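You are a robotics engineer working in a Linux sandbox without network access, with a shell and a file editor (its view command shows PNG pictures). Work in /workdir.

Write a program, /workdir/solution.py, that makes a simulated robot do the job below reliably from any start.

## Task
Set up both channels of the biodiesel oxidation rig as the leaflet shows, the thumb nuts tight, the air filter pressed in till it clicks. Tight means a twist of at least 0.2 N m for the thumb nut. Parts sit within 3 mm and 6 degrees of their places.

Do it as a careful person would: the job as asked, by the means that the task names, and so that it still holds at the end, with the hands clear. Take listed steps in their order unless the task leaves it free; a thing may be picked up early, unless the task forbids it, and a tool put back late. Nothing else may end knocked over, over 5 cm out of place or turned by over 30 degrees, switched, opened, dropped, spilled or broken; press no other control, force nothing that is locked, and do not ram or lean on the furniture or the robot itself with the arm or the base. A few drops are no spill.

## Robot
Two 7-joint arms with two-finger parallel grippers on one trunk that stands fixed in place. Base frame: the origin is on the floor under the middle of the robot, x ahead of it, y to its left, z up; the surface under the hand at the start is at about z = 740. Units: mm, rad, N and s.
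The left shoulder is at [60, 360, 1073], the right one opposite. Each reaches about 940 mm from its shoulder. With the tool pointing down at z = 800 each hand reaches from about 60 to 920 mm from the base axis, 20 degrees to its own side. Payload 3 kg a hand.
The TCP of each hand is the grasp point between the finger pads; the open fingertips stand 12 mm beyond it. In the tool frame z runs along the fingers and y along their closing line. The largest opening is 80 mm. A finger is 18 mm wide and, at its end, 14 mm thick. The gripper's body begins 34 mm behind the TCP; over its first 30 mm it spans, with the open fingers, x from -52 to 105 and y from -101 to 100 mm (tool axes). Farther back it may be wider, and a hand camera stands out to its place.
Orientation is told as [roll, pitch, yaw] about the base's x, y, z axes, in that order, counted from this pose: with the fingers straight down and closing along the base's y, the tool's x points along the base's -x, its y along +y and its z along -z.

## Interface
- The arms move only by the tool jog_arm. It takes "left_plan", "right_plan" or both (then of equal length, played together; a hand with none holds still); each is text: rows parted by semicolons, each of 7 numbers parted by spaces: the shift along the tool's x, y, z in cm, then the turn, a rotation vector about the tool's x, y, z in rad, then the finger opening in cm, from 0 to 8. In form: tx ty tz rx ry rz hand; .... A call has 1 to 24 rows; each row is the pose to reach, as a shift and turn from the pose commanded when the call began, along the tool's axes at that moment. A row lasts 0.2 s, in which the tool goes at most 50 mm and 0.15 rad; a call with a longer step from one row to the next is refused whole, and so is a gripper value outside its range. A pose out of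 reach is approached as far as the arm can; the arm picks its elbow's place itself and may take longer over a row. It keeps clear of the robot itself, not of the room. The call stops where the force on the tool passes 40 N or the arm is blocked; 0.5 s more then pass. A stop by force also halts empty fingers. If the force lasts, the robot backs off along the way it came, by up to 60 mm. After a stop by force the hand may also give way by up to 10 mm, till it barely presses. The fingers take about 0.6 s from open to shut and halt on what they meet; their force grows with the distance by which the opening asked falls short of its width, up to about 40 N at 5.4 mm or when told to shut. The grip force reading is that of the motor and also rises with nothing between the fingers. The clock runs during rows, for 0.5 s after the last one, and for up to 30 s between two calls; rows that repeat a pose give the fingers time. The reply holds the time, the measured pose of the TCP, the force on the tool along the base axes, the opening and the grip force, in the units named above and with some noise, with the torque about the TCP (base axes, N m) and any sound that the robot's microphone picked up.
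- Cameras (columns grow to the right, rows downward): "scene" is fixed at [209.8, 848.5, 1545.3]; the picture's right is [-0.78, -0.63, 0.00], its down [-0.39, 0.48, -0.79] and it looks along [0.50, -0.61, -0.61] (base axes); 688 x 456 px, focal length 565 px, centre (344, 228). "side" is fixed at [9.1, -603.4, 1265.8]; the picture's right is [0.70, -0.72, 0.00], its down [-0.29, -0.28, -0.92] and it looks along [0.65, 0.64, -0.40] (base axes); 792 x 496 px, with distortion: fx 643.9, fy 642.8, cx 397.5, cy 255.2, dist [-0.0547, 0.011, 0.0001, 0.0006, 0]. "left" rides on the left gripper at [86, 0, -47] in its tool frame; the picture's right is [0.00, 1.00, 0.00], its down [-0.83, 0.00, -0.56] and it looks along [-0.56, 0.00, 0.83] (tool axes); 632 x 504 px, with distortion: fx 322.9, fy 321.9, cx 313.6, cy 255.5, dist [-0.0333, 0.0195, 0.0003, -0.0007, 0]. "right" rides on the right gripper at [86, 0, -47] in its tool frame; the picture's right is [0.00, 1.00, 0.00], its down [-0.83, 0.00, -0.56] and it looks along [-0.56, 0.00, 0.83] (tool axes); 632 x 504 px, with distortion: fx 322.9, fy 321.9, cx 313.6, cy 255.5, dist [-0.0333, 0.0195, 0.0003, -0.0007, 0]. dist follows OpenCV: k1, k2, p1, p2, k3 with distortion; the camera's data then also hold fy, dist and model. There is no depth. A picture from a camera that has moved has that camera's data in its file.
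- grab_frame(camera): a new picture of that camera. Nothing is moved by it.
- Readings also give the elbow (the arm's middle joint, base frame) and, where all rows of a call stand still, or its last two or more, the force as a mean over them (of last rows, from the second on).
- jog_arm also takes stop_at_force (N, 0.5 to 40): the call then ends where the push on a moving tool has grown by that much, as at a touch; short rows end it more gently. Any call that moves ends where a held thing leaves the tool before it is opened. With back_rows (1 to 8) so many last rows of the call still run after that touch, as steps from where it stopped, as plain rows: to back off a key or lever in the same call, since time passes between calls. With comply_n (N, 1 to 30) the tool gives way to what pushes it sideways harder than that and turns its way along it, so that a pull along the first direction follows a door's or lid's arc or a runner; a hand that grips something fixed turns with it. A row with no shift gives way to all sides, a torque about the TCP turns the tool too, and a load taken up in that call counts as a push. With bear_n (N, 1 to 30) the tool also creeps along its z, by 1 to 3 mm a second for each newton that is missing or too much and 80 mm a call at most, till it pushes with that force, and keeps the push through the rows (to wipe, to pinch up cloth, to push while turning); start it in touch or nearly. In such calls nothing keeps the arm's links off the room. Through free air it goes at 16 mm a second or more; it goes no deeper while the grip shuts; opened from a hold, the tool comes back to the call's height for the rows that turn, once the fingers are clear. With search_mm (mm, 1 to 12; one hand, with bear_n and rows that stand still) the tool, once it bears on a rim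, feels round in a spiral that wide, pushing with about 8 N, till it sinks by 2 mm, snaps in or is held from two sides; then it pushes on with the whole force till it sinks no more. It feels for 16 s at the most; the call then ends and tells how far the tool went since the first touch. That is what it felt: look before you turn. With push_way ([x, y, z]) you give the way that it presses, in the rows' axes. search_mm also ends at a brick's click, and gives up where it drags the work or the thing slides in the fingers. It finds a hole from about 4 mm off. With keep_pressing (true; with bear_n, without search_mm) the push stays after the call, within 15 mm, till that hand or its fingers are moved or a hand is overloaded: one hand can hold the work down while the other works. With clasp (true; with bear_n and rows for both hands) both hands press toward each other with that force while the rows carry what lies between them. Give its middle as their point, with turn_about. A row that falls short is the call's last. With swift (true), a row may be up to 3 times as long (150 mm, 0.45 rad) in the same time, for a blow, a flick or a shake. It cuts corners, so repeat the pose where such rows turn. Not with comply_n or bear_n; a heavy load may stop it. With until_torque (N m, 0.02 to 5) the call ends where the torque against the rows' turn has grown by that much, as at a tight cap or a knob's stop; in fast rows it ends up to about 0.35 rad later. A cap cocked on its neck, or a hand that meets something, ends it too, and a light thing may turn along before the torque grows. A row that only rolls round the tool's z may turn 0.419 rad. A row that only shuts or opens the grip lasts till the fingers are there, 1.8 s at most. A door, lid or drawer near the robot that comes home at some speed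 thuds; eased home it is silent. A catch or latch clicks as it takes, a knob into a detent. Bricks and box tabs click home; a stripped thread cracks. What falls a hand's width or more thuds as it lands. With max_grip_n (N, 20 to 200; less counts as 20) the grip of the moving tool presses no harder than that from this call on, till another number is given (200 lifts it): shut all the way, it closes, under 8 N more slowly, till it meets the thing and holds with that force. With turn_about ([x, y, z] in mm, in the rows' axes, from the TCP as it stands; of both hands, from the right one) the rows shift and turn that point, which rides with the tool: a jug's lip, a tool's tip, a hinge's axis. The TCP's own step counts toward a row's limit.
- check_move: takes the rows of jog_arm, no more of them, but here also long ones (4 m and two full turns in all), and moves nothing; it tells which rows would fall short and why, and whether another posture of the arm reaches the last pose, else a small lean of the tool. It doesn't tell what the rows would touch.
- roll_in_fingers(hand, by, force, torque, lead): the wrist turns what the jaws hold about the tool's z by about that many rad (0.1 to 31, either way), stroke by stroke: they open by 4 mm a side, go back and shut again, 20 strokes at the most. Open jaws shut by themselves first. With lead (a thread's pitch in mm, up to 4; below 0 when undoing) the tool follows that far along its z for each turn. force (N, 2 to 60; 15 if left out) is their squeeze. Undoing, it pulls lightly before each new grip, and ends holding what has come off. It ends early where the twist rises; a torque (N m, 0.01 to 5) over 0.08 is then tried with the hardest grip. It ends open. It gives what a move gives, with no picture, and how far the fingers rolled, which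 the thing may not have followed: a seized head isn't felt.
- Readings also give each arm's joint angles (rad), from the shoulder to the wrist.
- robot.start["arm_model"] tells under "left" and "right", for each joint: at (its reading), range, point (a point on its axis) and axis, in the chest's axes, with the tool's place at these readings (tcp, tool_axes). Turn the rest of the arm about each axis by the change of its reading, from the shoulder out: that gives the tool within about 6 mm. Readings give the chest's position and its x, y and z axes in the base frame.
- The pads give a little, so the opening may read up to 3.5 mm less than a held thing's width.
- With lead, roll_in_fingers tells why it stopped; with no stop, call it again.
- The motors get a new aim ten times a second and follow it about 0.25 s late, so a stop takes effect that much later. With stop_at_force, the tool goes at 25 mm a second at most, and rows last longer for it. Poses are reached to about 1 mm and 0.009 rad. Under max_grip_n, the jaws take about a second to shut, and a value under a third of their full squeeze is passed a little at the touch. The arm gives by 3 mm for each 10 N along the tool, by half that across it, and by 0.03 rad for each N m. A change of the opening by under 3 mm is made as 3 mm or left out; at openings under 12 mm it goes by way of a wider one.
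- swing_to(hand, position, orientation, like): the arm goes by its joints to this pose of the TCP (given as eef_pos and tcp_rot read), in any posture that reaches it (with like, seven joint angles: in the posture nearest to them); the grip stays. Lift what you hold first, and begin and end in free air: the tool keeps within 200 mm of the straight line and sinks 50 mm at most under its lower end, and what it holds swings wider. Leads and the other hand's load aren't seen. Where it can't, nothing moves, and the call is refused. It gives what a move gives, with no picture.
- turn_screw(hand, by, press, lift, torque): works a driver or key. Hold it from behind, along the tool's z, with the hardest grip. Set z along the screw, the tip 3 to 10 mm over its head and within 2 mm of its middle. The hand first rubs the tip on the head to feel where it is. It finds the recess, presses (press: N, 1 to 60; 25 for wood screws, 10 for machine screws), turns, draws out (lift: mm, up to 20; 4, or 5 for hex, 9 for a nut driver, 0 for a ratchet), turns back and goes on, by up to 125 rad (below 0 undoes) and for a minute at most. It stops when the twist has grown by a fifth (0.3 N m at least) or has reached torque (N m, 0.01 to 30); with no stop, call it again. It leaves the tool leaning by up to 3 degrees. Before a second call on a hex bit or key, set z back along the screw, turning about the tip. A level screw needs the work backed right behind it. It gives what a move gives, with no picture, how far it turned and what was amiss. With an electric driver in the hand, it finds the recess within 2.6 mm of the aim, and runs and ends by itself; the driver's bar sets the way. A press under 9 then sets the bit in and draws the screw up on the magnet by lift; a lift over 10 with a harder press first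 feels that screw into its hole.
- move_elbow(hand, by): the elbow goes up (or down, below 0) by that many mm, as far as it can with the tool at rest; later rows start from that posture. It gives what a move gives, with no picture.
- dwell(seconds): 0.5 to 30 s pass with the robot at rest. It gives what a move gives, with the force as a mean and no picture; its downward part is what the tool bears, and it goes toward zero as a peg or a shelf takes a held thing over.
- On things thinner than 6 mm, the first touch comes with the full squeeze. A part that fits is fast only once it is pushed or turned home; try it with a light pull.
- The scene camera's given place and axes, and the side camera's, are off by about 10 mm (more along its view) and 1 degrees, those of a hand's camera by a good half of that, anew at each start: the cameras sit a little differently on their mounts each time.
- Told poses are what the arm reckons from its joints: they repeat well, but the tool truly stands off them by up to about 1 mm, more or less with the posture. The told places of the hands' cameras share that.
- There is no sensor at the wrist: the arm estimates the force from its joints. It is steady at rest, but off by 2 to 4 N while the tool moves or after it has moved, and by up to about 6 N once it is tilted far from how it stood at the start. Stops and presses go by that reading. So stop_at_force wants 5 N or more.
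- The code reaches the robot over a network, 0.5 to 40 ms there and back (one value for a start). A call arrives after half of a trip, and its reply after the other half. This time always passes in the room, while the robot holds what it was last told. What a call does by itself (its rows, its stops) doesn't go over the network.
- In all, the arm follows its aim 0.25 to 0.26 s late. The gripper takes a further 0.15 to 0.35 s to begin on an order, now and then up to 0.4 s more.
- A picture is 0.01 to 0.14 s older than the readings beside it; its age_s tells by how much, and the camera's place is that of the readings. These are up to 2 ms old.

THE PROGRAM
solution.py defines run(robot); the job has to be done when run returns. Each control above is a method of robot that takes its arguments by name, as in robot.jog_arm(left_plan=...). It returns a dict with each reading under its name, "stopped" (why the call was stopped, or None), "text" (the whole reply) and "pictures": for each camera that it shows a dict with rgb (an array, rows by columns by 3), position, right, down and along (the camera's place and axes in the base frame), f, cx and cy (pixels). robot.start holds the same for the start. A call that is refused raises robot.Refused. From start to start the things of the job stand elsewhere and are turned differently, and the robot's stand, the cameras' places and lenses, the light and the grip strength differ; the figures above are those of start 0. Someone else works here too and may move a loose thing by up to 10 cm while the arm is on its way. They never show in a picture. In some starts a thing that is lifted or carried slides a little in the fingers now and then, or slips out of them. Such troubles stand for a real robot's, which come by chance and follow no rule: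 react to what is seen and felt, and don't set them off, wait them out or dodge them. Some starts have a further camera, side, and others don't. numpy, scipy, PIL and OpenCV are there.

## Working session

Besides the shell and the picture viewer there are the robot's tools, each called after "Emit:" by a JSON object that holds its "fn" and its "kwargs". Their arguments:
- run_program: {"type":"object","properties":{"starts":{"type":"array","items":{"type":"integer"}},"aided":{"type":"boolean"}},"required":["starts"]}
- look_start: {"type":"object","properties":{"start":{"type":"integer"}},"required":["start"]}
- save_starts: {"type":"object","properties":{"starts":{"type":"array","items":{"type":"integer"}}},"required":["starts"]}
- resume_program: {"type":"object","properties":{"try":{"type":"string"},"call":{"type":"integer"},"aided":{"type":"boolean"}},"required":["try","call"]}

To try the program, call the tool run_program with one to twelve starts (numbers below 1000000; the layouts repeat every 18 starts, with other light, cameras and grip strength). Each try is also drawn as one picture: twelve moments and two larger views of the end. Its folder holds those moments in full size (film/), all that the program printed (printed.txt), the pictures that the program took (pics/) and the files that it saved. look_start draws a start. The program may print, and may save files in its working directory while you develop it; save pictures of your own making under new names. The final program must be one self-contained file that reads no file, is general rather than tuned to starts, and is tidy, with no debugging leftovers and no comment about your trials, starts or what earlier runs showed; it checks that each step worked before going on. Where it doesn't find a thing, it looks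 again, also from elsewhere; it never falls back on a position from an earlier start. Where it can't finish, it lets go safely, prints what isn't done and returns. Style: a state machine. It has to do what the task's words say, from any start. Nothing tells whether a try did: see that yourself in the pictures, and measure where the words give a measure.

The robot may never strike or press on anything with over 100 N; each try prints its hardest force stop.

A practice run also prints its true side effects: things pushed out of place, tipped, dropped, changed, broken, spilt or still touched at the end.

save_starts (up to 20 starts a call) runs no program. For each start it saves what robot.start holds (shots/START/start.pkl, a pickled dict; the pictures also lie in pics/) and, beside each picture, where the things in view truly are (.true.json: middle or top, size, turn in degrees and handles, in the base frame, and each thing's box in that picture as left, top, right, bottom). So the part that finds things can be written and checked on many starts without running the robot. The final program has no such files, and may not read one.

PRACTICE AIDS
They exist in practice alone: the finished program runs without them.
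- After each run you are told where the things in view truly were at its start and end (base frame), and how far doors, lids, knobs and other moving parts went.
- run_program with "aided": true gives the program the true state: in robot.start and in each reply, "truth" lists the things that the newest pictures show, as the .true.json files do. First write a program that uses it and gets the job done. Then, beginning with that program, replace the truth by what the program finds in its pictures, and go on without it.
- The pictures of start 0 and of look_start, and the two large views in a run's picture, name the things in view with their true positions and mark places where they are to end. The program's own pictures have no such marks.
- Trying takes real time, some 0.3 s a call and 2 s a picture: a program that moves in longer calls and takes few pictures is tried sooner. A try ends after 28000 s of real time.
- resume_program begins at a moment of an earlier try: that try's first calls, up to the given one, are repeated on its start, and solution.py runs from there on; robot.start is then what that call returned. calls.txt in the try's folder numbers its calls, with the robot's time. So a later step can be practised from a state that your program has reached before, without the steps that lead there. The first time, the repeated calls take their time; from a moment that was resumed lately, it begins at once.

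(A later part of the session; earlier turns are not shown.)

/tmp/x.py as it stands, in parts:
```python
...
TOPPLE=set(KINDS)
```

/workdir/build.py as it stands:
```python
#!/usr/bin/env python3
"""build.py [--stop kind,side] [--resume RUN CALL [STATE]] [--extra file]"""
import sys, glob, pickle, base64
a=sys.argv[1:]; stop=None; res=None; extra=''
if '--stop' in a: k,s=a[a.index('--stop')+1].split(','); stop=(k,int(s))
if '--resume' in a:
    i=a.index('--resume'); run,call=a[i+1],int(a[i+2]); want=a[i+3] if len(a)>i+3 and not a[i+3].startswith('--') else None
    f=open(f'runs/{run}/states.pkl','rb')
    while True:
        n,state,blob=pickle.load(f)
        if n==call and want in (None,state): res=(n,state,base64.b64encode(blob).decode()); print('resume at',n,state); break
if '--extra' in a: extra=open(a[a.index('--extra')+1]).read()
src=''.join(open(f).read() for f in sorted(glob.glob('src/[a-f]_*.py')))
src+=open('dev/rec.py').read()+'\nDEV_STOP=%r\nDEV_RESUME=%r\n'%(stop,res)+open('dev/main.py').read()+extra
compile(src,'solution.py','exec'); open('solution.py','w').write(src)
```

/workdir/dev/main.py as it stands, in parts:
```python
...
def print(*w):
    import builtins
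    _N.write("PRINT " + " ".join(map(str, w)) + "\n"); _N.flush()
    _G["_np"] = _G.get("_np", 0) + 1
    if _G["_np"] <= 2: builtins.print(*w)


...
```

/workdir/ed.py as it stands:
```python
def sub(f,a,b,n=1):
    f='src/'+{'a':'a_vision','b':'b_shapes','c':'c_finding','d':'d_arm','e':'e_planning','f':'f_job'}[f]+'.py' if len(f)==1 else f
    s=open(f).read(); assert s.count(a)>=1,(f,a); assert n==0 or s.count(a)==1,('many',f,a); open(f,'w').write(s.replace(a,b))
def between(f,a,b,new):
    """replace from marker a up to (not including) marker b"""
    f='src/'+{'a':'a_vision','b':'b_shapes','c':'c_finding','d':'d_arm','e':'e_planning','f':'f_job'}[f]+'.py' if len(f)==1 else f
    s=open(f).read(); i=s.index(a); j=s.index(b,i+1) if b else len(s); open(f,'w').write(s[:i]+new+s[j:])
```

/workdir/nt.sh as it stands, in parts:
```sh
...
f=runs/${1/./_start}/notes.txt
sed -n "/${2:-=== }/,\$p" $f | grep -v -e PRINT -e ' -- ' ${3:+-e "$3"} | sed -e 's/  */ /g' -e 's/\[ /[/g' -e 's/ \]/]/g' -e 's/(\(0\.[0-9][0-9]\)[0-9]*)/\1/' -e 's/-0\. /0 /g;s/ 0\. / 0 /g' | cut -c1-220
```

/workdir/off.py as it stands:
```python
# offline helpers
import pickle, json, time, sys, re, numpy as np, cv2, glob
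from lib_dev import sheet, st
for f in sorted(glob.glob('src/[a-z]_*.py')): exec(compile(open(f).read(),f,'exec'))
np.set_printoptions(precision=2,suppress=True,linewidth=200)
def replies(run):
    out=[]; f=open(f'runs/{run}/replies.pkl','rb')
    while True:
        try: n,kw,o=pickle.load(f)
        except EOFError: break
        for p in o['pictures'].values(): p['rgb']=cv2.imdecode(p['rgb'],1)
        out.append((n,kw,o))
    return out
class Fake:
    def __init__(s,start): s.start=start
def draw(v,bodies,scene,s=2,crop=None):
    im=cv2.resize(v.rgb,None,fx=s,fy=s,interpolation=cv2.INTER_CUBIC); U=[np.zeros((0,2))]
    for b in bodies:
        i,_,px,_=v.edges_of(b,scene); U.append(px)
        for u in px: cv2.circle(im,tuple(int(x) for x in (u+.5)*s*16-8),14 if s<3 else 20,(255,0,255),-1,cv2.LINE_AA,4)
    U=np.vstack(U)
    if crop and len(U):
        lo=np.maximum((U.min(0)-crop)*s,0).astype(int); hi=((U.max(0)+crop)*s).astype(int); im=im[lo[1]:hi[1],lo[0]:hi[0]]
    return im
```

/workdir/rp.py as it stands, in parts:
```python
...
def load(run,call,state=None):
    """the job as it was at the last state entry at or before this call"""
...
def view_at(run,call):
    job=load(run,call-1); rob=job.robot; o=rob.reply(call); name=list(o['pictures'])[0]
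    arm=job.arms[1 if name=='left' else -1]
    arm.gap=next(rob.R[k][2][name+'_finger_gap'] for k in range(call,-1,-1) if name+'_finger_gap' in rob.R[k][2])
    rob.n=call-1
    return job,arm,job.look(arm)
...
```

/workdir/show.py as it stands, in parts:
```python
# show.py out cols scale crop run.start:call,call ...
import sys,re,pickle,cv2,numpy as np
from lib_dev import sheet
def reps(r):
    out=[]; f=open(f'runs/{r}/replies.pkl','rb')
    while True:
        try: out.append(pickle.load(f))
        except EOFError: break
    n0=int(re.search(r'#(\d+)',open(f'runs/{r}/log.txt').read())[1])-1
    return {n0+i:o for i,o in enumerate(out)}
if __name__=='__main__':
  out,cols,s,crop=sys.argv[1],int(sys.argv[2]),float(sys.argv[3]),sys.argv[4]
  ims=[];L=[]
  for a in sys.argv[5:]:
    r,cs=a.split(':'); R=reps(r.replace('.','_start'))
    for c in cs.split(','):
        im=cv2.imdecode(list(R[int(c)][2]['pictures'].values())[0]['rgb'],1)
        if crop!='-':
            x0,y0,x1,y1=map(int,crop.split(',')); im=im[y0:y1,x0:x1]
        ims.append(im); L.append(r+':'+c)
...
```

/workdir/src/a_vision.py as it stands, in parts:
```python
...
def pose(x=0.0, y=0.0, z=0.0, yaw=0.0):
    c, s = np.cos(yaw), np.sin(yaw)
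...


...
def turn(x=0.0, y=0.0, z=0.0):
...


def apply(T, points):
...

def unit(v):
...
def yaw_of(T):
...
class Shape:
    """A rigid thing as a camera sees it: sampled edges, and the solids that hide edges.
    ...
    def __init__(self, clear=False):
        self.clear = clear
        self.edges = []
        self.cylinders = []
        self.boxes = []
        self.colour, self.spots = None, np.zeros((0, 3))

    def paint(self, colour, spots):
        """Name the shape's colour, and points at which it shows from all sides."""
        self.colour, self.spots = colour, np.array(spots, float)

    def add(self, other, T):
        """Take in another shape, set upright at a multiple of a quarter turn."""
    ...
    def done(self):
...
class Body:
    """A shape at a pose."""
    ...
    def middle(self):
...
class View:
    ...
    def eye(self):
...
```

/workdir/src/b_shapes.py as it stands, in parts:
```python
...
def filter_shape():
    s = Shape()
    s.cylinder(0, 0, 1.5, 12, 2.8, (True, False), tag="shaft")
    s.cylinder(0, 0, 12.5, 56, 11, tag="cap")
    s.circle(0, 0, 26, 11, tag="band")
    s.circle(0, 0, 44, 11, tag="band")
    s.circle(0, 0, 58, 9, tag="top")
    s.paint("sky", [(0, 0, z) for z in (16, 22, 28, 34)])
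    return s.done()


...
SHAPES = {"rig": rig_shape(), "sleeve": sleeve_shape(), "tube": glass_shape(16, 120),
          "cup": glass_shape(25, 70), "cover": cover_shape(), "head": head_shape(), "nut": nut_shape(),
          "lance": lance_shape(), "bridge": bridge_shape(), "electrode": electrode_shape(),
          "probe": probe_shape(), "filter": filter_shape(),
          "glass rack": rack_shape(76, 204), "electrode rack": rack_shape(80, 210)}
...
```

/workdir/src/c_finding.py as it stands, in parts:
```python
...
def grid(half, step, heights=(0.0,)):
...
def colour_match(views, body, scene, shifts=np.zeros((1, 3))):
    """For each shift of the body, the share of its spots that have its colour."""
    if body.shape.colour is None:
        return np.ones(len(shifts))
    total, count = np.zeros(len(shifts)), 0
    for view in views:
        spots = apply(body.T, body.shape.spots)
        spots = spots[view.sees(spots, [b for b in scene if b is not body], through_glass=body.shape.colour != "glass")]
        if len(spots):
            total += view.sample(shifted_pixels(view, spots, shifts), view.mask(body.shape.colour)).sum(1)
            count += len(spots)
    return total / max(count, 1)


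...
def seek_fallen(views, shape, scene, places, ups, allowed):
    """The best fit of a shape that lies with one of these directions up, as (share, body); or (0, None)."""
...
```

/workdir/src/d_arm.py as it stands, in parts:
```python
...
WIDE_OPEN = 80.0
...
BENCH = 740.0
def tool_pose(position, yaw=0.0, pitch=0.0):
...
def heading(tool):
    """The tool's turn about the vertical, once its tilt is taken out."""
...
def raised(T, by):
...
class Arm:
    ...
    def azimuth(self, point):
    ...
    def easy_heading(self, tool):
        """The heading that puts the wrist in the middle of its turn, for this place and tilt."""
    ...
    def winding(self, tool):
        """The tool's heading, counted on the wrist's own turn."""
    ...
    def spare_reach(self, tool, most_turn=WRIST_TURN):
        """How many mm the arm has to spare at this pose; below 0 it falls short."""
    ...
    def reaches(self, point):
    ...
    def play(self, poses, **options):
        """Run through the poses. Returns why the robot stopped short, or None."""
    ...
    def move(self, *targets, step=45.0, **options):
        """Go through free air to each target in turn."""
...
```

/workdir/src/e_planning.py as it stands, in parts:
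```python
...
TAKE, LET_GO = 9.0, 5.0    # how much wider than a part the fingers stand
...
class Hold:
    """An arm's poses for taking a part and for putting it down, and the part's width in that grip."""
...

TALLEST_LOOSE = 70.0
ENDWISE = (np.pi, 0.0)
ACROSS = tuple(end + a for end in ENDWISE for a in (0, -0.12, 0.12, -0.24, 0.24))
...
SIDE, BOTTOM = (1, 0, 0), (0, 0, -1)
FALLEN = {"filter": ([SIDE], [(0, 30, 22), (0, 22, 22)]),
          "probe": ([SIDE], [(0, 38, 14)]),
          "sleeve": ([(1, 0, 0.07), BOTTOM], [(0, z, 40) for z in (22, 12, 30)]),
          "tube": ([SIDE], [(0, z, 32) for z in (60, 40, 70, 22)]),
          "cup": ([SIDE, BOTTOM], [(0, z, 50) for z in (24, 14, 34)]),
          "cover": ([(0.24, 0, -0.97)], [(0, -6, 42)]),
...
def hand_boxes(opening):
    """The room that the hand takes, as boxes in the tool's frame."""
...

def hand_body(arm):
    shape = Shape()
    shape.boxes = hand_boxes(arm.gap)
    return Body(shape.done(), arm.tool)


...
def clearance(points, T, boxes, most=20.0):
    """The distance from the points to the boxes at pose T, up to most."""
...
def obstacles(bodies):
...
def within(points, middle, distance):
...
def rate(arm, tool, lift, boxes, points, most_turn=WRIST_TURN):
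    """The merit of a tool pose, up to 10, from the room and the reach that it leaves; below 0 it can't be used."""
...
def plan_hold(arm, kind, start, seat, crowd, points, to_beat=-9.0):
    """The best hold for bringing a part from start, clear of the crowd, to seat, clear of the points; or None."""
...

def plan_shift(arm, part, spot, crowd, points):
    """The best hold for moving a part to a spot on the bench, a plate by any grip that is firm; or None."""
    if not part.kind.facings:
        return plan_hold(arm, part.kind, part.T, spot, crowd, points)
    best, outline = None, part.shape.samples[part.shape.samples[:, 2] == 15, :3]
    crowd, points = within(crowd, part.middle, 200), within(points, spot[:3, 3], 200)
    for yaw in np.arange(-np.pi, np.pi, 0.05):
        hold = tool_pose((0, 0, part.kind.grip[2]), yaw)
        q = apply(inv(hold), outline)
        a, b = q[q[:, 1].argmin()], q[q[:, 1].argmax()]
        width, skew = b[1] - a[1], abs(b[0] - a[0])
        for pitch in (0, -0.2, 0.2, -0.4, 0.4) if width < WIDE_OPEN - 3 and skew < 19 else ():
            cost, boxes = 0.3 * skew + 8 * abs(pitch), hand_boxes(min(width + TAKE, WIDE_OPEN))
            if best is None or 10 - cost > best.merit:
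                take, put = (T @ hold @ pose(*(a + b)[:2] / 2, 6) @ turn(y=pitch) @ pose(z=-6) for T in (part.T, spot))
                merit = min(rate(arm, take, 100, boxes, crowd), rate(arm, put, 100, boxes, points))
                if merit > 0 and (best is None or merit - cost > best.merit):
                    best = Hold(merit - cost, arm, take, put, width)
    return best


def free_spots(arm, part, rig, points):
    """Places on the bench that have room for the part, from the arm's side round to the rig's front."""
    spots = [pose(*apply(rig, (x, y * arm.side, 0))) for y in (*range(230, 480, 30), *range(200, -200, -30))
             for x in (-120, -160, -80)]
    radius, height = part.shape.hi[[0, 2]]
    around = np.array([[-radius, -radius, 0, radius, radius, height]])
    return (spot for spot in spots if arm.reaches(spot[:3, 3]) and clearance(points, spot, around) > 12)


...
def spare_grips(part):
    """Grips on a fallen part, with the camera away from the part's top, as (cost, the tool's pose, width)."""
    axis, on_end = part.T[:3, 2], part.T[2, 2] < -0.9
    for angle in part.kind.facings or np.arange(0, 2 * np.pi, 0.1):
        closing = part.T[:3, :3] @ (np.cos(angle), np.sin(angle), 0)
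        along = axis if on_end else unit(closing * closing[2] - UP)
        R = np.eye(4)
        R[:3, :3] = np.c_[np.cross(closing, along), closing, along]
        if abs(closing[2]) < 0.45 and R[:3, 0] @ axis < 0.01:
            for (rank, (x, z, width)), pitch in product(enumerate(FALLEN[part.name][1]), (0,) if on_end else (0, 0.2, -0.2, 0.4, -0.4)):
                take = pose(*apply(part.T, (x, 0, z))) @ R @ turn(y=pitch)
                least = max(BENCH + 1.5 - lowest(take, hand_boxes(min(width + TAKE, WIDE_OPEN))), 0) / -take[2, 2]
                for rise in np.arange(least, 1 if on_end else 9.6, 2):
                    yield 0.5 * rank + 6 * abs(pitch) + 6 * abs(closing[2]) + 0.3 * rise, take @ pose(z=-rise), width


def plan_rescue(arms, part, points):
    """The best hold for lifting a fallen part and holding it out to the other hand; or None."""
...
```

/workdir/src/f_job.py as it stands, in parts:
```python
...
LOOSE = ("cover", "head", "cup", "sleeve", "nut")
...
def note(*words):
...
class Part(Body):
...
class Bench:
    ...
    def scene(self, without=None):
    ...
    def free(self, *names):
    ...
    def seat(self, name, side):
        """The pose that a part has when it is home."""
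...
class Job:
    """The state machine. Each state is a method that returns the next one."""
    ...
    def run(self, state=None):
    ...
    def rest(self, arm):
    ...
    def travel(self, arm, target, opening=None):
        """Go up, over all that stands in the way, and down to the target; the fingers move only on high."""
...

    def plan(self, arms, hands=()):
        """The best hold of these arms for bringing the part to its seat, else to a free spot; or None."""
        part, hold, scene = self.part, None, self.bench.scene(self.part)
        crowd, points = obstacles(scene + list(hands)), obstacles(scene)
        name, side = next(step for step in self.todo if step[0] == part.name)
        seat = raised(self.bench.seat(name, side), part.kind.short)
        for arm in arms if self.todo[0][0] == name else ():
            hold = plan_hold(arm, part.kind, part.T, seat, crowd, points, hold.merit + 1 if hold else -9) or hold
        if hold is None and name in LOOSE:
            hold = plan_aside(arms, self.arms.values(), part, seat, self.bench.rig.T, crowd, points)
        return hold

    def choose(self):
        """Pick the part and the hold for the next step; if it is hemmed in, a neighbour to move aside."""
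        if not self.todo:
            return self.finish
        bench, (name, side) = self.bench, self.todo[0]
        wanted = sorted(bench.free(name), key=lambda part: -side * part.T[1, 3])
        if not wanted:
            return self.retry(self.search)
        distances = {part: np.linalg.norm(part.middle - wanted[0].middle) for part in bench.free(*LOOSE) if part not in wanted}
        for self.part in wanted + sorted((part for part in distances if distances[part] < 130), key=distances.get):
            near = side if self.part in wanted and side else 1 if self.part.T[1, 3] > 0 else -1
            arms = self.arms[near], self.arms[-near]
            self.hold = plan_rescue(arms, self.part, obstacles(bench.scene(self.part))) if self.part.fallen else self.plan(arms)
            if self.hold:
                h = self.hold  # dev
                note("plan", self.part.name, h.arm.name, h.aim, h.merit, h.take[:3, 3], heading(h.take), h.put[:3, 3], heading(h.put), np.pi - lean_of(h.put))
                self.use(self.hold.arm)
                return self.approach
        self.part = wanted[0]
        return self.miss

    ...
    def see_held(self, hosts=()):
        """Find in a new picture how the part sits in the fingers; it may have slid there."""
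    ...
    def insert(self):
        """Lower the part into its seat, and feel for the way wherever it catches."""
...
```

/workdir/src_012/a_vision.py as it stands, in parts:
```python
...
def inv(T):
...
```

View /workdir/v/a.png

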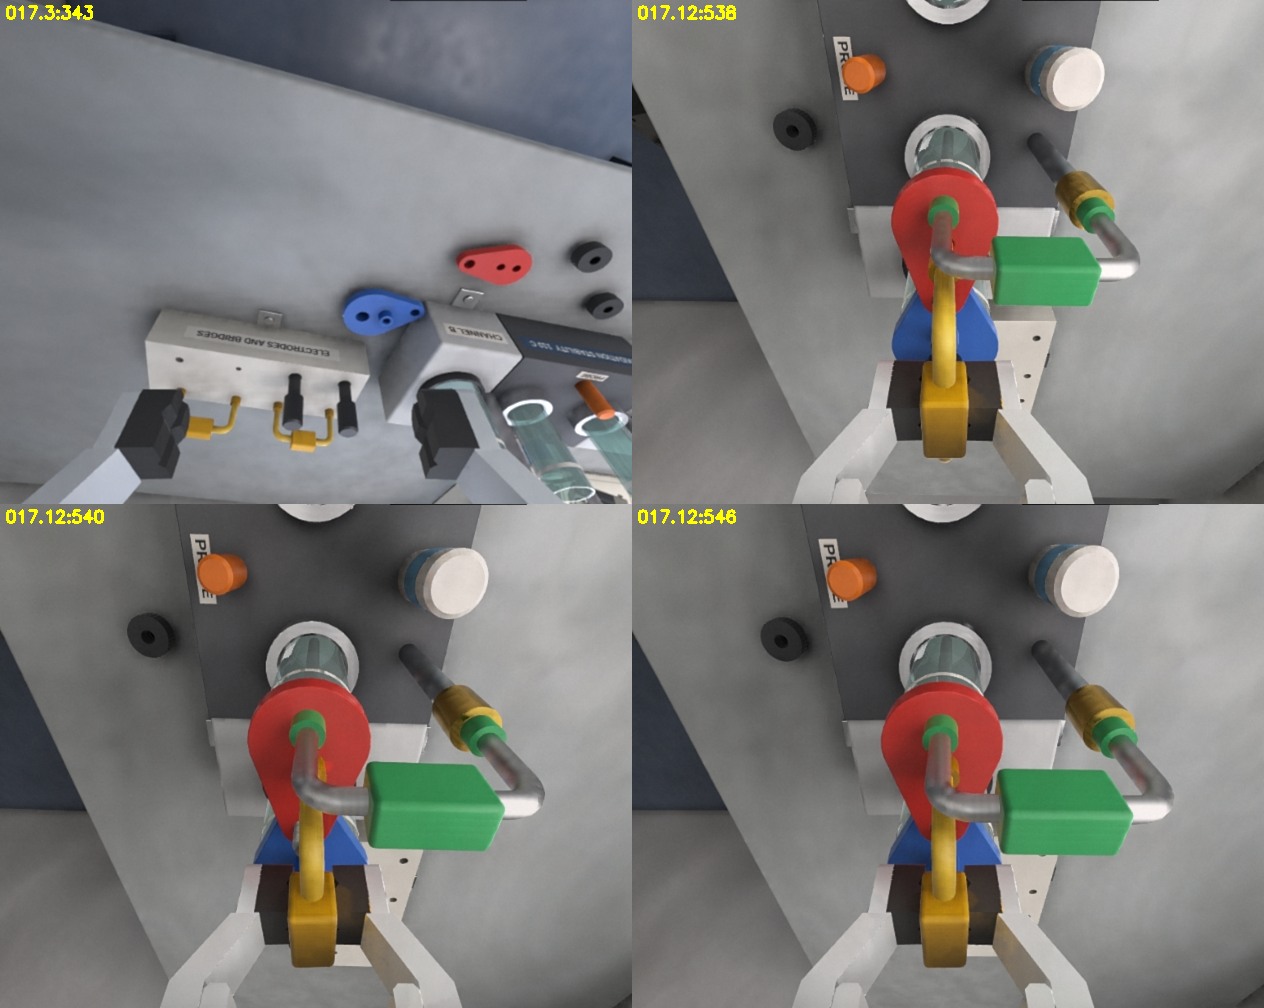

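```bash
cd /workdir && cat > /tmp/e3.py <<'EOF'
import sys; sys.path.insert(0,'/workdir')
from ed import *
sub('a','self.colour, self.spots = None, np.zeros((0, 3))','self.colour, self.spots, self.depth = None, np.zeros((0, 3)), 0.0')
sub('a','''    def paint(self, colour, spots):
        """Name the shape's colour, and points at which it shows from all sides."""
        self.colour, self.spots = colour, np.array(spots, float)''','''    def paint(self, colour, spots, depth=0.0):
        """Name the shape's colour, and points at which it shows from all sides; a band lies so deep round them."""
        self.colour, self.spots, self.depth = colour, np.array(spots, float), depth''')
sub('b','s.paint("sky", [(0, 0, z) for z in (16, 22, 28, 34)])','s.paint("sky", [(0, 0, z) for z in (29, 33, 37, 41)], 11)')
sub('c','''        spots = apply(body.T, body.shape.spots)
''','''        towards = unit(apply(inv(body.T), view.eye) * (1, 1, 0))
        spots = apply(body.T, body.shape.spots + body.shape.depth * towards)
''')
between('e','def plan_shift','def free_spots','''def plate_grips(part):
    """All firm grips on a cover or a head, as (cost, the tool's pose on it, width)."""
    outline = part.shape.samples[part.shape.samples[:, 2] == 15, :3]
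    for yaw in np.arange(-np.pi, np.pi, 0.05):
        tool = tool_pose((0, 0, part.kind.grip[2]), yaw)
        q = apply(inv(tool), outline)
        a, b = q[q[:, 1].argmin()], q[q[:, 1].argmax()]
        width, skew = b[1] - a[1], abs(b[0] - a[0])
        for pitch in (0, -0.2, 0.2, -0.4, 0.4) if width < WIDE_OPEN - 3 and skew < 19 else ():
            yield 0.3 * skew + 8 * abs(pitch), tool @ pose(*(a + b)[:2] / 2, 6) @ turn(y=pitch) @ pose(z=-6), width
        if part.name == "cover":
            yield 4.0, tool_pose((12, 0, 28), yaw), 12.8


def plan_shift(arm, part, spot, crowd, points):
    """The best hold for moving a part to a spot on the bench, or None."""
    if not part.kind.facings:
        return plan_hold(arm, part.kind, part.T, spot, crowd, points)
    best, crowd, points = None, within(crowd, part.middle, 200), within(points, spot[:3, 3], 200)
    for cost, grip, width in plate_grips(part):
        if best is None or 10 - cost > best.merit:
            take, put, boxes = part.T @ grip, spot @ grip, hand_boxes(min(width + TAKE, WIDE_OPEN))
            merit = min(rate(arm, take, 100, boxes, crowd), rate(arm, put, 100, boxes, points))
            if merit > 0 and (best is None or merit - cost > best.merit):
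                best = Hold(merit - cost, arm, take, put, width)
    return best


''')
sub('e','max(BENCH + 1.5 - lowest','max(BENCH + 0.6 - lowest')
sub('e','''yield 0.5 * rank + 6 * abs(pitch) + 6 * abs(closing[2]) + 0.3 * rise, take @ pose(z=-rise), width''','''cost = 0.5 * rank + 6 * abs(pitch) + 6 * abs(closing[2]) + 0.08 * rise ** 2
                    yield cost, take @ pose(z=-rise), width''')
sub('e','np.arange(least, 1 if on_end else 9.6, 2)','np.arange(least, 1 if on_end else 9.6, 1.5)')
sub('e','''def hand_body(arm):''','''def no_go(middle):
    """A patch of the bench on which nothing is to be put."""
    shape = Shape()
    shape.cylinders = [(0, 0, 0, 1, NEAR - 20)]
    return Body(shape.done(), pose(*middle[:2], BENCH))


def hand_body(arm):''')
sub('e','TALLEST_LOOSE = 70.0','TALLEST_LOOSE = 70.0\nNEAR = 120.0    # how far from a part another one may be in the hand\'s way')
sub('f','def plan(self, arms, hands=()):','def plan(self, arms, hands=(), patches=()):')
sub('f','obstacles(scene + list(hands)), obstacles(scene)','obstacles(scene + list(hands)), obstacles(scene + list(patches))')
between('f','        distances = {part','            if self.hold:','''        distances = {part: np.linalg.norm(part.middle - wanted[0].middle) for part in bench.free(*LOOSE) if part not in wanted}
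        for self.part in wanted + sorted((part for part in distances if distances[part] < NEAR), key=distances.get):
            near = side if self.part in wanted and side else 1 if self.part.T[1, 3] > 0 else -1
            arms = self.arms[near], self.arms[-near]
            if self.part.fallen:
                self.hold = plan_rescue(arms, self.part, obstacles(bench.scene(self.part)))
            else:
                self.hold = self.plan(arms, patches=[] if self.part in wanted else [no_go(wanted[0].middle)])
''')
EOF
python3 /tmp/e3.py; cat > o19.py <<'EOF'
import rp
from rp import *
job=load('017.3',361,'choose'); job.use=lambda a:None; rp.VERB=True; t=time.time(); job.choose(); print(job.hold.width,time.time()-t)
for r,c in (('017.0',44),('017.0',60),('017.3',43),('017.12',44)):
    rp.VERB=False; V=[]
    for k in (c-4,c-2,c): job,arm,v=view_at(r,k); V.append(v)
    b=job.bench; places=[(x,y,BENCH) for x,y,_ in job.spot+grid(180,60)]
    s,body=seek_fallen(V,SHAPES['filter'],b.scene(),places,[SIDE],b.is_vacant); print(r,c,round(s,2),body.middle,colour_match(V,body,b.scene()))
for r in ('017.0','017.3','015.1','015.14'):
    job,arm,v=view_at(r,28); print(colour_match([v],job.part,job.bench.scene()),end=' ')
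EOF
python3 o19.py
```

```text
plan head left aside 8.86 [603.73 -69.52 757.04] 0.11 [604.56 294.17 757.04] 3.12 0.00
62.69518824926911 7.530894994735718
017.0 44 0.93 [ 675.37 -391.2   751.11] [1.]
017.0 60 0.89 [ 631.03 -466.2   750.98] [1.]
017.3 43 0.9 [ 639.2  -427.39  751.53] [1.]
017.12 44 0.94 [ 614.91 -379.35  751.07] [1.]
[1.] [1.] [1.] [1.] 
```

```bash
cd /workdir && cat > o19.py <<'EOF'
from rp import *
job=load('017.3',361,'choose'); b=job.bench
part=job.part=b.free('cover')[0]; pts=obstacles(b.scene(part)); seat=b.seat('cover',1); L,R=job.arms.values()
for s in list(free_spots(R,part,b.rig.T,pts))[:6]:
    s=s@pose(yaw=yaw_of(seat)); h=plan_shift(R,part,s,pts,pts); print(s[:2,3],L.reaches(s[:3,3]),bool(plan_hold(L,part.kind,s,seat,pts,pts)),h and (h.merit,h.width))
G=[(clearance(pts,part.T@g,hand_boxes(w+9),9),heading(part.T@g),R.spare_reach(part.T@g),L.spare_reach(part.T@g)) for c,g,w in plate_grips(part) if w==12.8]
print(np.array(G)[::6].T)
EOF
python3 o19.py
```

```text
[ 602.56 -178.33] True True None
[ 562.56 -178.16] True True None
[ 642.56 -178.5 ] False True None
[ 602.43 -208.33] True True None
[ 562.43 -208.16] True True None
[ 642.43 -208.5 ] False False None
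[[   0.      0.      0.      0.      0.      0.      0.      0.      0.      0.      0.      0.      0.      0.      0.      0.      0.      0.      0.      0.      0.  ]
 [  -1.24   -0.94   -0.64   -0.34   -0.04    0.26    0.56    0.86    1.16    1.46    1.76    2.06    2.36    2.66    2.96   -3.02   -2.72   -2.42   -2.12   -1.82   -1.52]
 [ 141.83  141.83  141.83  141.83  141.83  141.83  141.83  141.83  141.83  141.83  141.83  141.83  141.83  141.83  141.83  141.83  141.83  141.83 -100.   -100.    141.83]
 [   4.71    4.71    4.71    4.71    4.71    4.71    4.71    4.71    4.71 -100.   -100.      4.71    4.71    4.71    4.71    4.71    4.71    4.71    4.71    4.71    4.71]]
```

```bash
cd /workdir && cat > dev/topple2.py <<'EOF'

_choose = Job.choose
def choose(self):
    while self.todo and self.todo[0] in SKIP:
        p = Part("nut", self.bench.seat(*self.todo[0])); p.step = self.todo.pop(0); self.bench.parts.append(p)
        self.bench.parts.remove(max(self.bench.free("nut"), key=lambda q: q.T[1, 3] * p.step[1])) if 0 else None
    return _choose(self)
Job.choose = choose
_carry = Job.carry; _DONE = set(); _rng = None
def carry(self):
    global _rng
    if _rng is None: _rng = np.random.default_rng(int(abs(self.bench.rig.T[0, 3]) * 1000))
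    step, arm, part = self.todo[0], self.arm, self.part
    if step in _DONE or self.setbacks > 1: return _carry(self)
    _DONE.add(step)
    if part.name in FLIP and part.name not in _DONE and (_rng.random() < 0.5 or sum(s[0] == part.name for s in self.todo) == 1 or part.name == "nut"):
        _DONE.add(part.name); other = self.arms[-arm.side]
        meeting = apply(self.bench.rig.T, (-150, 0, 245)) * (1, 0, 1)
        self.travel(arm, tool_pose(meeting, -arm.side * np.pi / 2, -np.pi / 2)); self.see_held()
        _, z, w = FALLEN[part.name][1][0]; T = arm.tool @ self.held
        y = arm.tool[:3, 0]; R = np.eye(4); opts = []
        for s in (1, -1):
            R = np.eye(4); R[:3, :3] = np.c_[np.cross(s * y, T[:3, 2]), s * y, T[:3, 2]]; R[:3, 3] = apply(T, (0, 0, z))
            opts.append((abs(other.winding(R) - other.easy_heading(R)), s, R))
        take = min(opts)[2]; other.local = other.frame; other.opening = w + 12
        other.move(take @ pose(z=-80)); other.move(take @ pose(z=-20)); other.move(take, step=5, stop_at_force=8); other.grip(0)
        note("FLIP", part.name, other.gap)
        arm.load = None; arm.grip(self.hold.width + 14); arm.move(arm.goal @ pose(z=-90), step=20); self.held = None; self.rest(arm)
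        self.arm = other; self.held = inv(take) @ T; pts = obstacles(self.bench.scene(part))
        for k in range(999):
            spot = np.array([_rng.uniform(570, 660), other.side * _rng.uniform(120, 400), BENCH])
            if np.linalg.norm(pts[:, :2] - spot[:2], axis=1).min() > 62 - k / 50:
                tool = tool_pose(spot, other.azimuth(spot) - 0.7 * other.side + _rng.uniform(-2, 2))
                tool = raised(tool, BENCH + 3 - apply(tool @ self.held, part.shape.skin)[:, 2].min())
                if clearance(pts, tool, hand_boxes(w + 12)) > 8: break
        self.travel(other, raised(tool, 20)); other.move(tool, step=4, stop_at_force=8); other.grip(w + 12); other.move(raised(tool, 90))
        raise Slipped
    if _rng.random() > CHANCE: return _carry(self)
    start = arm.goal; h = _rng.uniform(5, 110); arm.load = None
    note("DROP", part.name, h)
    arm.move(raised(start, h) @ turn(*_rng.normal(0, 0.12 if part.name in LOOSE and h > 25 else 0.01, 2)), step=35); start = arm.goal
    arm.opening = min(self.hold.width + 12, 80)
    arm.play([raised(start, 8 * k) for k in range(1, 8)])
    raise Slipped
Job.carry = carry
EOF
(cat dev/topple2.py; echo 'SKIP=[("nut",1)];FLIP=("cover","head","nut");CHANCE=0.5') > /tmp/x.py; python3 build.py --extra /tmp/x.py
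```

```text
(no output)
```

Emit:
{"fn": "run_program", "kwargs": {"starts": [2,5,9,16]}}

```text
start 2: the program ran to its end; ended at 481 s after 197 calls; force stops 0; side effects: none; picture: runs/018_start2/film.png
truly, at the start (base frame, mm): heat sleeve middle [703.0, 276.0, 769.0], turned -101.0 degrees; reaction tube middle [775.0, 407.0, 806.0], turned -90.0 degrees; measuring cup middle [646.0, 418.0, 775.0], turned -111.0 degrees; cup cover middle [612.0, 293.0, 752.0], turned -89.0 degrees; tube head middle [557.0, 164.0, 747.0], turned 91.0 degrees; air lance middle [780.0, 300.0, 817.0], turned 0.0 degrees; electrode middle [757.0, -160.0, 788.0], turned -90.0 degrees; vapour bridge middle [807.0, -190.0, 796.0], turned -90.0 degrees; heat sleeve middle [696.0, -159.0, 769.0], turned -92.0 degrees; reaction tube middle [775.0, 347.0, 806.0], turned -90.0 degrees; measuring cup middle [673.0, -237.0, 775.0], turned -93.0 degrees; cup cover middle [592.0, -223.0, 752.0], turned 95.0 degrees; tube head middle [579.0, -71.0, 747.0], turned -60.0 degrees; air lance middle [780.0, 258.0, 817.0], turned 0.0 degrees; electrode middle [757.0, -210.0, 788.0], turned -90.0 degrees; vapour bridge middle [807.0, -290.0, 796.0], turned -90.0 degrees
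truly, at the end (base frame, mm): heat sleeve middle [692.0, 297.0, 762.0], turned -172.0 degrees; reaction tube middle [775.0, 407.0, 806.0], turned -90.0 degrees; measuring cup middle [646.0, 418.0, 775.0], turned -111.0 degrees; cup cover middle [565.0, 502.0, 752.0], turned 88.0 degrees; tube head middle [557.0, 164.0, 747.0], turned 91.0 degrees; air lance middle [780.0, 300.0, 817.0], turned 0.0 degrees; electrode middle [757.0, -160.0, 788.0], turned -90.0 degrees; vapour bridge middle [807.0, -190.0, 796.0], turned -90.0 degrees; heat sleeve middle [725.0, 8.0, 779.0], turned 120.0 degrees; reaction tube middle [775.0, 347.0, 806.0], turned -90.0 degrees; measuring cup middle [673.0, -237.0, 775.0], turned -93.0 degrees; cup cover middle [587.0, -244.0, 752.0], turned 126.0 degrees; tube head middle [579.0, -71.0, 747.0], turned -60.0 degrees; air lance middle [780.0, 258.0, 817.0], turned 0.0 degrees; electrode middle [757.0, -210.0, 788.0], turned -90.0 degrees; vapour bridge middle [807.0, -290.0, 796.0], turned -90.0 degrees
Not done: the heat sleeve of channel A
Not done: the reaction tube of channel B

start 5: the program ran to its end; ended at 483 s after 227 calls; force stops 0; side effects: none; picture: runs/018_start5/film.png
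truly, at the start (base frame, mm): heat sleeve middle [696.0, 230.0, 769.0], turned -96.0 degrees; reaction tube middle [775.0, 407.0, 806.0], turned -90.0 degrees; measuring cup middle [664.0, 321.0, 775.0], turned -70.0 degrees; cup cover middle [584.0, 336.0, 752.0], turned -93.0 degrees; tube head middle [570.0, 199.0, 747.0], turned 110.0 degrees; air lance middle [780.0, 300.0, 817.0], turned 0.0 degrees; electrode middle [757.0, -160.0, 788.0], turned -90.0 degrees; vapour bridge middle [807.0, -190.0, 796.0], turned -90.0 degrees; heat sleeve middle [702.0, -168.0, 769.0], turned -95.0 degrees; reaction tube middle [775.0, 347.0, 806.0], turned -90.0 degrees; measuring cup middle [655.0, -291.0, 775.0], turned -79.0 degrees; cup cover middle [618.0, -184.0, 752.0], turned 97.0 degrees; tube head middle [563.0, -56.0, 747.0], turned -109.0 degrees; air lance middle [780.0, 258.0, 817.0], turned 0.0 degrees; electrode middle [757.0, -210.0, 788.0], turned -90.0 degrees; vapour bridge middle [807.0, -290.0, 796.0], turned -90.0 degrees
truly, at the end (base frame, mm): heat sleeve middle [686.0, 288.0, 762.0], turned 148.0 degrees; reaction tube middle [775.0, 407.0, 806.0], turned -90.0 degrees; measuring cup middle [564.0, -268.0, 775.0], turned 122.0 degrees; cup cover middle [584.0, 336.0, 752.0], turned -93.0 degrees; tube head middle [570.0, 199.0, 747.0], turned 110.0 degrees; air lance middle [780.0, 300.0, 817.0], turned 0.0 degrees; electrode middle [757.0, -160.0, 788.0], turned -90.0 degrees; vapour bridge middle [807.0, -190.0, 796.0], turned -90.0 degrees; heat sleeve middle [725.0, 8.0, 779.0], turned 144.0 degrees; reaction tube middle [775.0, 347.0, 806.0], turned -90.0 degrees; measuring cup middle [655.0, -291.0, 775.0], turned -79.0 degrees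; cup cover middle [607.0, -186.0, 752.0], turned 94.0 degrees; tube head middle [563.0, -56.0, 747.0], turned -109.0 degrees; air lance middle [780.0, 258.0, 817.0], turned 0.0 degrees; electrode middle [757.0, -210.0, 788.0], turned -90.0 degrees; vapour bridge middle [807.0, -290.0, 796.0], turned -90.0 degrees
Not done: the heat sleeve of channel A
Not done: the reaction tube of channel B

start 9: the program ran to its end; ended at 1113 s after 534 calls; force stops 0; side effects: none; picture: runs/018_start9/film.png
truly, at the start (base frame, mm): heat sleeve middle [665.0, 265.0, 769.0], turned -107.0 degrees; reaction tube middle [775.0, 407.0, 806.0], turned -90.0 degrees; measuring cup middle [639.0, 414.0, 775.0], turned -73.0 degrees; cup cover middle [574.0, 309.0, 752.0], turned -84.0 degrees; tube head middle [589.0, 204.0, 747.0], turned 88.0 degrees; air lance middle [780.0, 300.0, 817.0], turned 0.0 degrees; electrode middle [757.0, -160.0, 788.0], turned -90.0 degrees; vapour bridge middle [807.0, -190.0, 796.0], turned -90.0 degrees; heat sleeve middle [681.0, -177.0, 769.0], turned -94.0 degrees; reaction tube middle [775.0, 347.0, 806.0], turned -90.0 degrees; measuring cup middle [675.0, -298.0, 775.0], turned -93.0 degrees; cup cover middle [589.0, -236.0, 752.0], turned 127.0 degrees; tube head middle [571.0, -122.0, 747.0], turned -109.0 degrees; air lance middle [780.0, 258.0, 817.0], turned 0.0 degrees; electrode middle [757.0, -210.0, 788.0], turned -90.0 degrees; vapour bridge middle [807.0, -290.0, 796.0], turned -90.0 degrees
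truly, at the end (base frame, mm): heat sleeve middle [724.0, 92.0, 779.0], turned -164.0 degrees; reaction tube middle [724.0, 92.0, 813.0], turned -157.0 degrees; measuring cup middle [726.0, 167.0, 830.0], turned -131.0 degrees; cup cover middle [725.0, -56.0, 870.0], turned 89.0 degrees; tube head middle [724.0, 104.0, 874.0], turned 87.0 degrees; air lance middle [891.0, 401.0, 745.0], turned 177.0 degrees; electrode middle [757.0, -160.0, 788.0], turned -90.0 degrees; vapour bridge middle [807.0, -190.0, 796.0], turned -90.0 degrees; heat sleeve middle [725.0, 8.0, 779.0], turned -64.0 degrees; reaction tube middle [726.0, 8.0, 813.0], turned -76.0 degrees; measuring cup middle [725.0, -68.0, 830.0], turned -48.0 degrees; cup cover middle [725.0, 156.0, 870.0], turned -90.0 degrees; tube head middle [726.0, -4.0, 874.0], turned -90.0 degrees; air lance middle [751.0, 15.0, 850.0], turned -1.0 degrees; electrode middle [757.0, -210.0, 788.0], turned -90.0 degrees; vapour bridge middle [807.0, -290.0, 796.0], turned -90.0 degrees
Not done: the air lance of channel A
Not done: the electrode of channel A

start 16: the program ran to its end; ended at 725 s after 357 calls; force stops 0; side effects: ox cup1 on the floor; picture: runs/018_start16/film.png
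truly, at the start (base frame, mm): heat sleeve middle [704.0, 262.0, 769.0], turned -89.0 degrees; reaction tube middle [775.0, 407.0, 806.0], turned -90.0 degrees; measuring cup middle [672.0, 402.0, 775.0], turned -101.0 degrees; cup cover middle [597.0, 308.0, 752.0], turned -114.0 degrees; tube head middle [602.0, 184.0, 747.0], turned 84.0 degrees; air lance middle [780.0, 300.0, 817.0], turned 0.0 degrees; electrode middle [757.0, -160.0, 788.0], turned -90.0 degrees; vapour bridge middle [807.0, -190.0, 796.0], turned -90.0 degrees; heat sleeve middle [706.0, -176.0, 769.0], turned -88.0 degrees; reaction tube middle [775.0, 347.0, 806.0], turned -90.0 degrees; measuring cup middle [664.0, -331.0, 775.0], turned -107.0 degrees; cup cover middle [576.0, -241.0, 752.0], turned 81.0 degrees; tube head middle [611.0, -119.0, 747.0], turned -106.0 degrees; air lance middle [780.0, 258.0, 817.0], turned 0.0 degrees; electrode middle [757.0, -210.0, 788.0], turned -90.0 degrees; vapour bridge middle [807.0, -290.0, 796.0], turned -90.0 degrees
truly, at the end (base frame, mm): heat sleeve middle [725.0, 7.0, 779.0], turned -57.0 degrees; reaction tube middle [726.0, 92.0, 813.0], turned -175.0 degrees; measuring cup middle [725.0, 167.0, 830.0], turned -159.0 degrees; cup cover middle [597.0, 308.0, 752.0], turned -114.0 degrees; tube head middle [602.0, 184.0, 747.0], turned 84.0 degrees; air lance middle [780.0, 300.0, 817.0], turned 0.0 degrees; electrode middle [757.0, -160.0, 788.0], turned -90.0 degrees; vapour bridge middle [807.0, -190.0, 796.0], turned -90.0 degrees; heat sleeve middle [726.0, 92.0, 779.0], turned 106.0 degrees; reaction tube middle [725.0, 7.0, 813.0], turned -75.0 degrees; measuring cup middle [433.0, 45.0, 25.0], turned -10.0 degrees; cup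 cover middle [571.0, -242.0, 752.0], turned 80.0 degrees; tube head middle [611.0, -119.0, 747.0], turned -106.0 degrees; air lance middle [780.0, 258.0, 817.0], turned 0.0 degrees; electrode middle [757.0, -210.0, 788.0], turned -90.0 degrees; vapour bridge middle [807.0, -290.0, 796.0], turned -90.0 degrees
Not done: the measuring cup of channel B
Not done: the cup cover of channel B
```

```bash
cd /workdir; cat > ev.sh <<'EOF'
#!/bin/bash
# ev.sh run.start : drops, finds, plans of trouble
grep -h -e DROP -e TOPPLE -e FLIP -e " fallen " -e " over " -e " aside " -e " gap 0" -e SETBACK -e BLOCKED -e "in hole" -e "standing.*True" -e Traceback runs/${1/./_start}/notes.txt | sed -e 's/  */ /g' -e 's/\[ /[/g' | awk '$1>26' | awk '/ plan /{print $1,$5,$3,$4,"m"$6; next} /taker/{print $1,"taker",$3; next} /fallen/{print $1,$2,$3,($4=="True"?"L":"")substr($5,1,4); next} /SETBACK/{if($4!="recover"&&$4!="search"&&$4!="choose")print $1,$4; next} /in hole/{if($5>0.4)print $1,"hole",$4,substr($5,1,4); next} /standing/{print $1,"std",$3,substr($4,1,4); next} {print $1,$2,$3,$4}' | tr '\n' ';' | cut -c1-${2:-1500}; echo
EOF
chmod +x ev.sh; for s in 2 5 9 16; do echo "# $s"; ./ev.sh 018.$s 1700; done
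```

```text
# 2
32 DROP filter 19.80;40 fallen filter 0.37;40 fallen filter L0.90;83 DROP sleeve 93.45;87 std cover 0.99;91 fallen sleeve 0.75;91 over sleeve right m9.96;122 DROP sleeve 86.38;126 std sleeve 0.64;135 fallen sleeve 0.79;135 fallen cover 0.00;135 fallen cover L0.00;141 fallen cover 0.43;147 std cover 0.90;147 aside cover left m8.47;158 over sleeve left m7.05;167 hole sleeve 0.51;167 fallen sleeve 0.90;173 fallen sleeve 0.88;175 std sleeve 0.63;184 fallen sleeve 0.81;188 std sleeve 0.64;196 fallen sleeve 0.76;

# 5
69 DROP sleeve 57.26;73 std cover 0.97;77 fallen sleeve 0.63;77 over sleeve right m-4.81;110 DROP sleeve 71.48;114 std sleeve 0.64;123 fallen sleeve 0.74;123 fallen cup 0.54;123 over cup left m9.77;132 taker aside;145 over sleeve left m8.51;155 put_back;160 over sleeve left m8.32;170 put_back;175 over sleeve left m8.50;185 put_back;190 over sleeve left m8.47;193 over sleeve left m8.46;202 put_back;207 over sleeve left m8.47;217 put_back;222 over sleeve left m8.45;

# 9
55 DROP probe 21.82;59 hole probe 0.92;81 std sleeve 0.78;99 std sleeve 0.66;118 DROP tube 80.56;122 hole tube 0.63;190 FLIP cover 43.00;203 fallen cover 0.87;218 over cover left m8.38;226 taker aside;246 DROP cover 76.52;253 std cover 0.95;267 aside head left m9.54;306 FLIP head 25.20;319 fallen head 0.84;319 over head left m9.67;359 FLIP nut 24.10;370 std nut 0.80;398 DROP lance 83.57;399 BLOCKED stopped in;399 back_off;406 carry;412 carry;420 put_back;433 hole lance 0.85;461 DROP lance 55.20;469 fallen lance 0.70;471 fallen lance 0.00;471 fallen lance L0.00;477 fallen lance 0.60;479 fallen lance 0.00;479 fallen lance L0.00;485 fallen lance 0.59;487 fallen lance 0.00;487 fallen lance L0.00;493 fallen lance 0.58;495 fallen lance 0.00;495 fallen lance L0.00;501 fallen lance 0.61;503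 fallen lance 0.00;503 fallen lance L0.00;509 fallen lance 0.61;511 fallen lance 0.00;511 fallen lance L0.00;517 fallen lance 0.59;519 fallen lance 0.00;519 fallen lance L0.00;525 fallen lance 0.61;527 fallen lance 0.00;527 fallen lance L0.00;533 fallen lance 0.60;

# 16
32 DROP filter 73.96;36 hole filter 0.88;65 DROP probe 41.12;69 hole probe 0.95;89 DROP sleeve 79.59;97 fallen sleeve 0.86;112 aside cup right m9.91;115 aside cup right m9.94;125 over sleeve right m9.75;133 fallen sleeve 0.84;133 over sleeve right m7.15;135 std cover 0.99;135 over sleeve right m7.64;179 DROP tube 70.59;187 fallen tube 0.69;187 over tube left m9.65;233 DROP cup 81.92;241 fallen cup 0.00;241 fallen cup L0.46;248 fallen cup 0.00;248 fallen cup L0.00;254 fallen cup 0.00;260 fallen cup 0.00;266 fallen cup 0.00;272 fallen cup 0.00;278 fallen cup 0.00;278 fallen cup L0.00;284 fallen cup 0.00;290 fallen cup 0.00;297 fallen cup 0.00;304 fallen cup 0.00;312 fallen cup 0.00;319 fallen cup 0.21;326 fallen cup 0.00;332 fallen cup 0.00;338 fallen cup 0.00;344 fallen cup 0.00;350 fallen cup 0.00;356 fallen cup 0.00;
```

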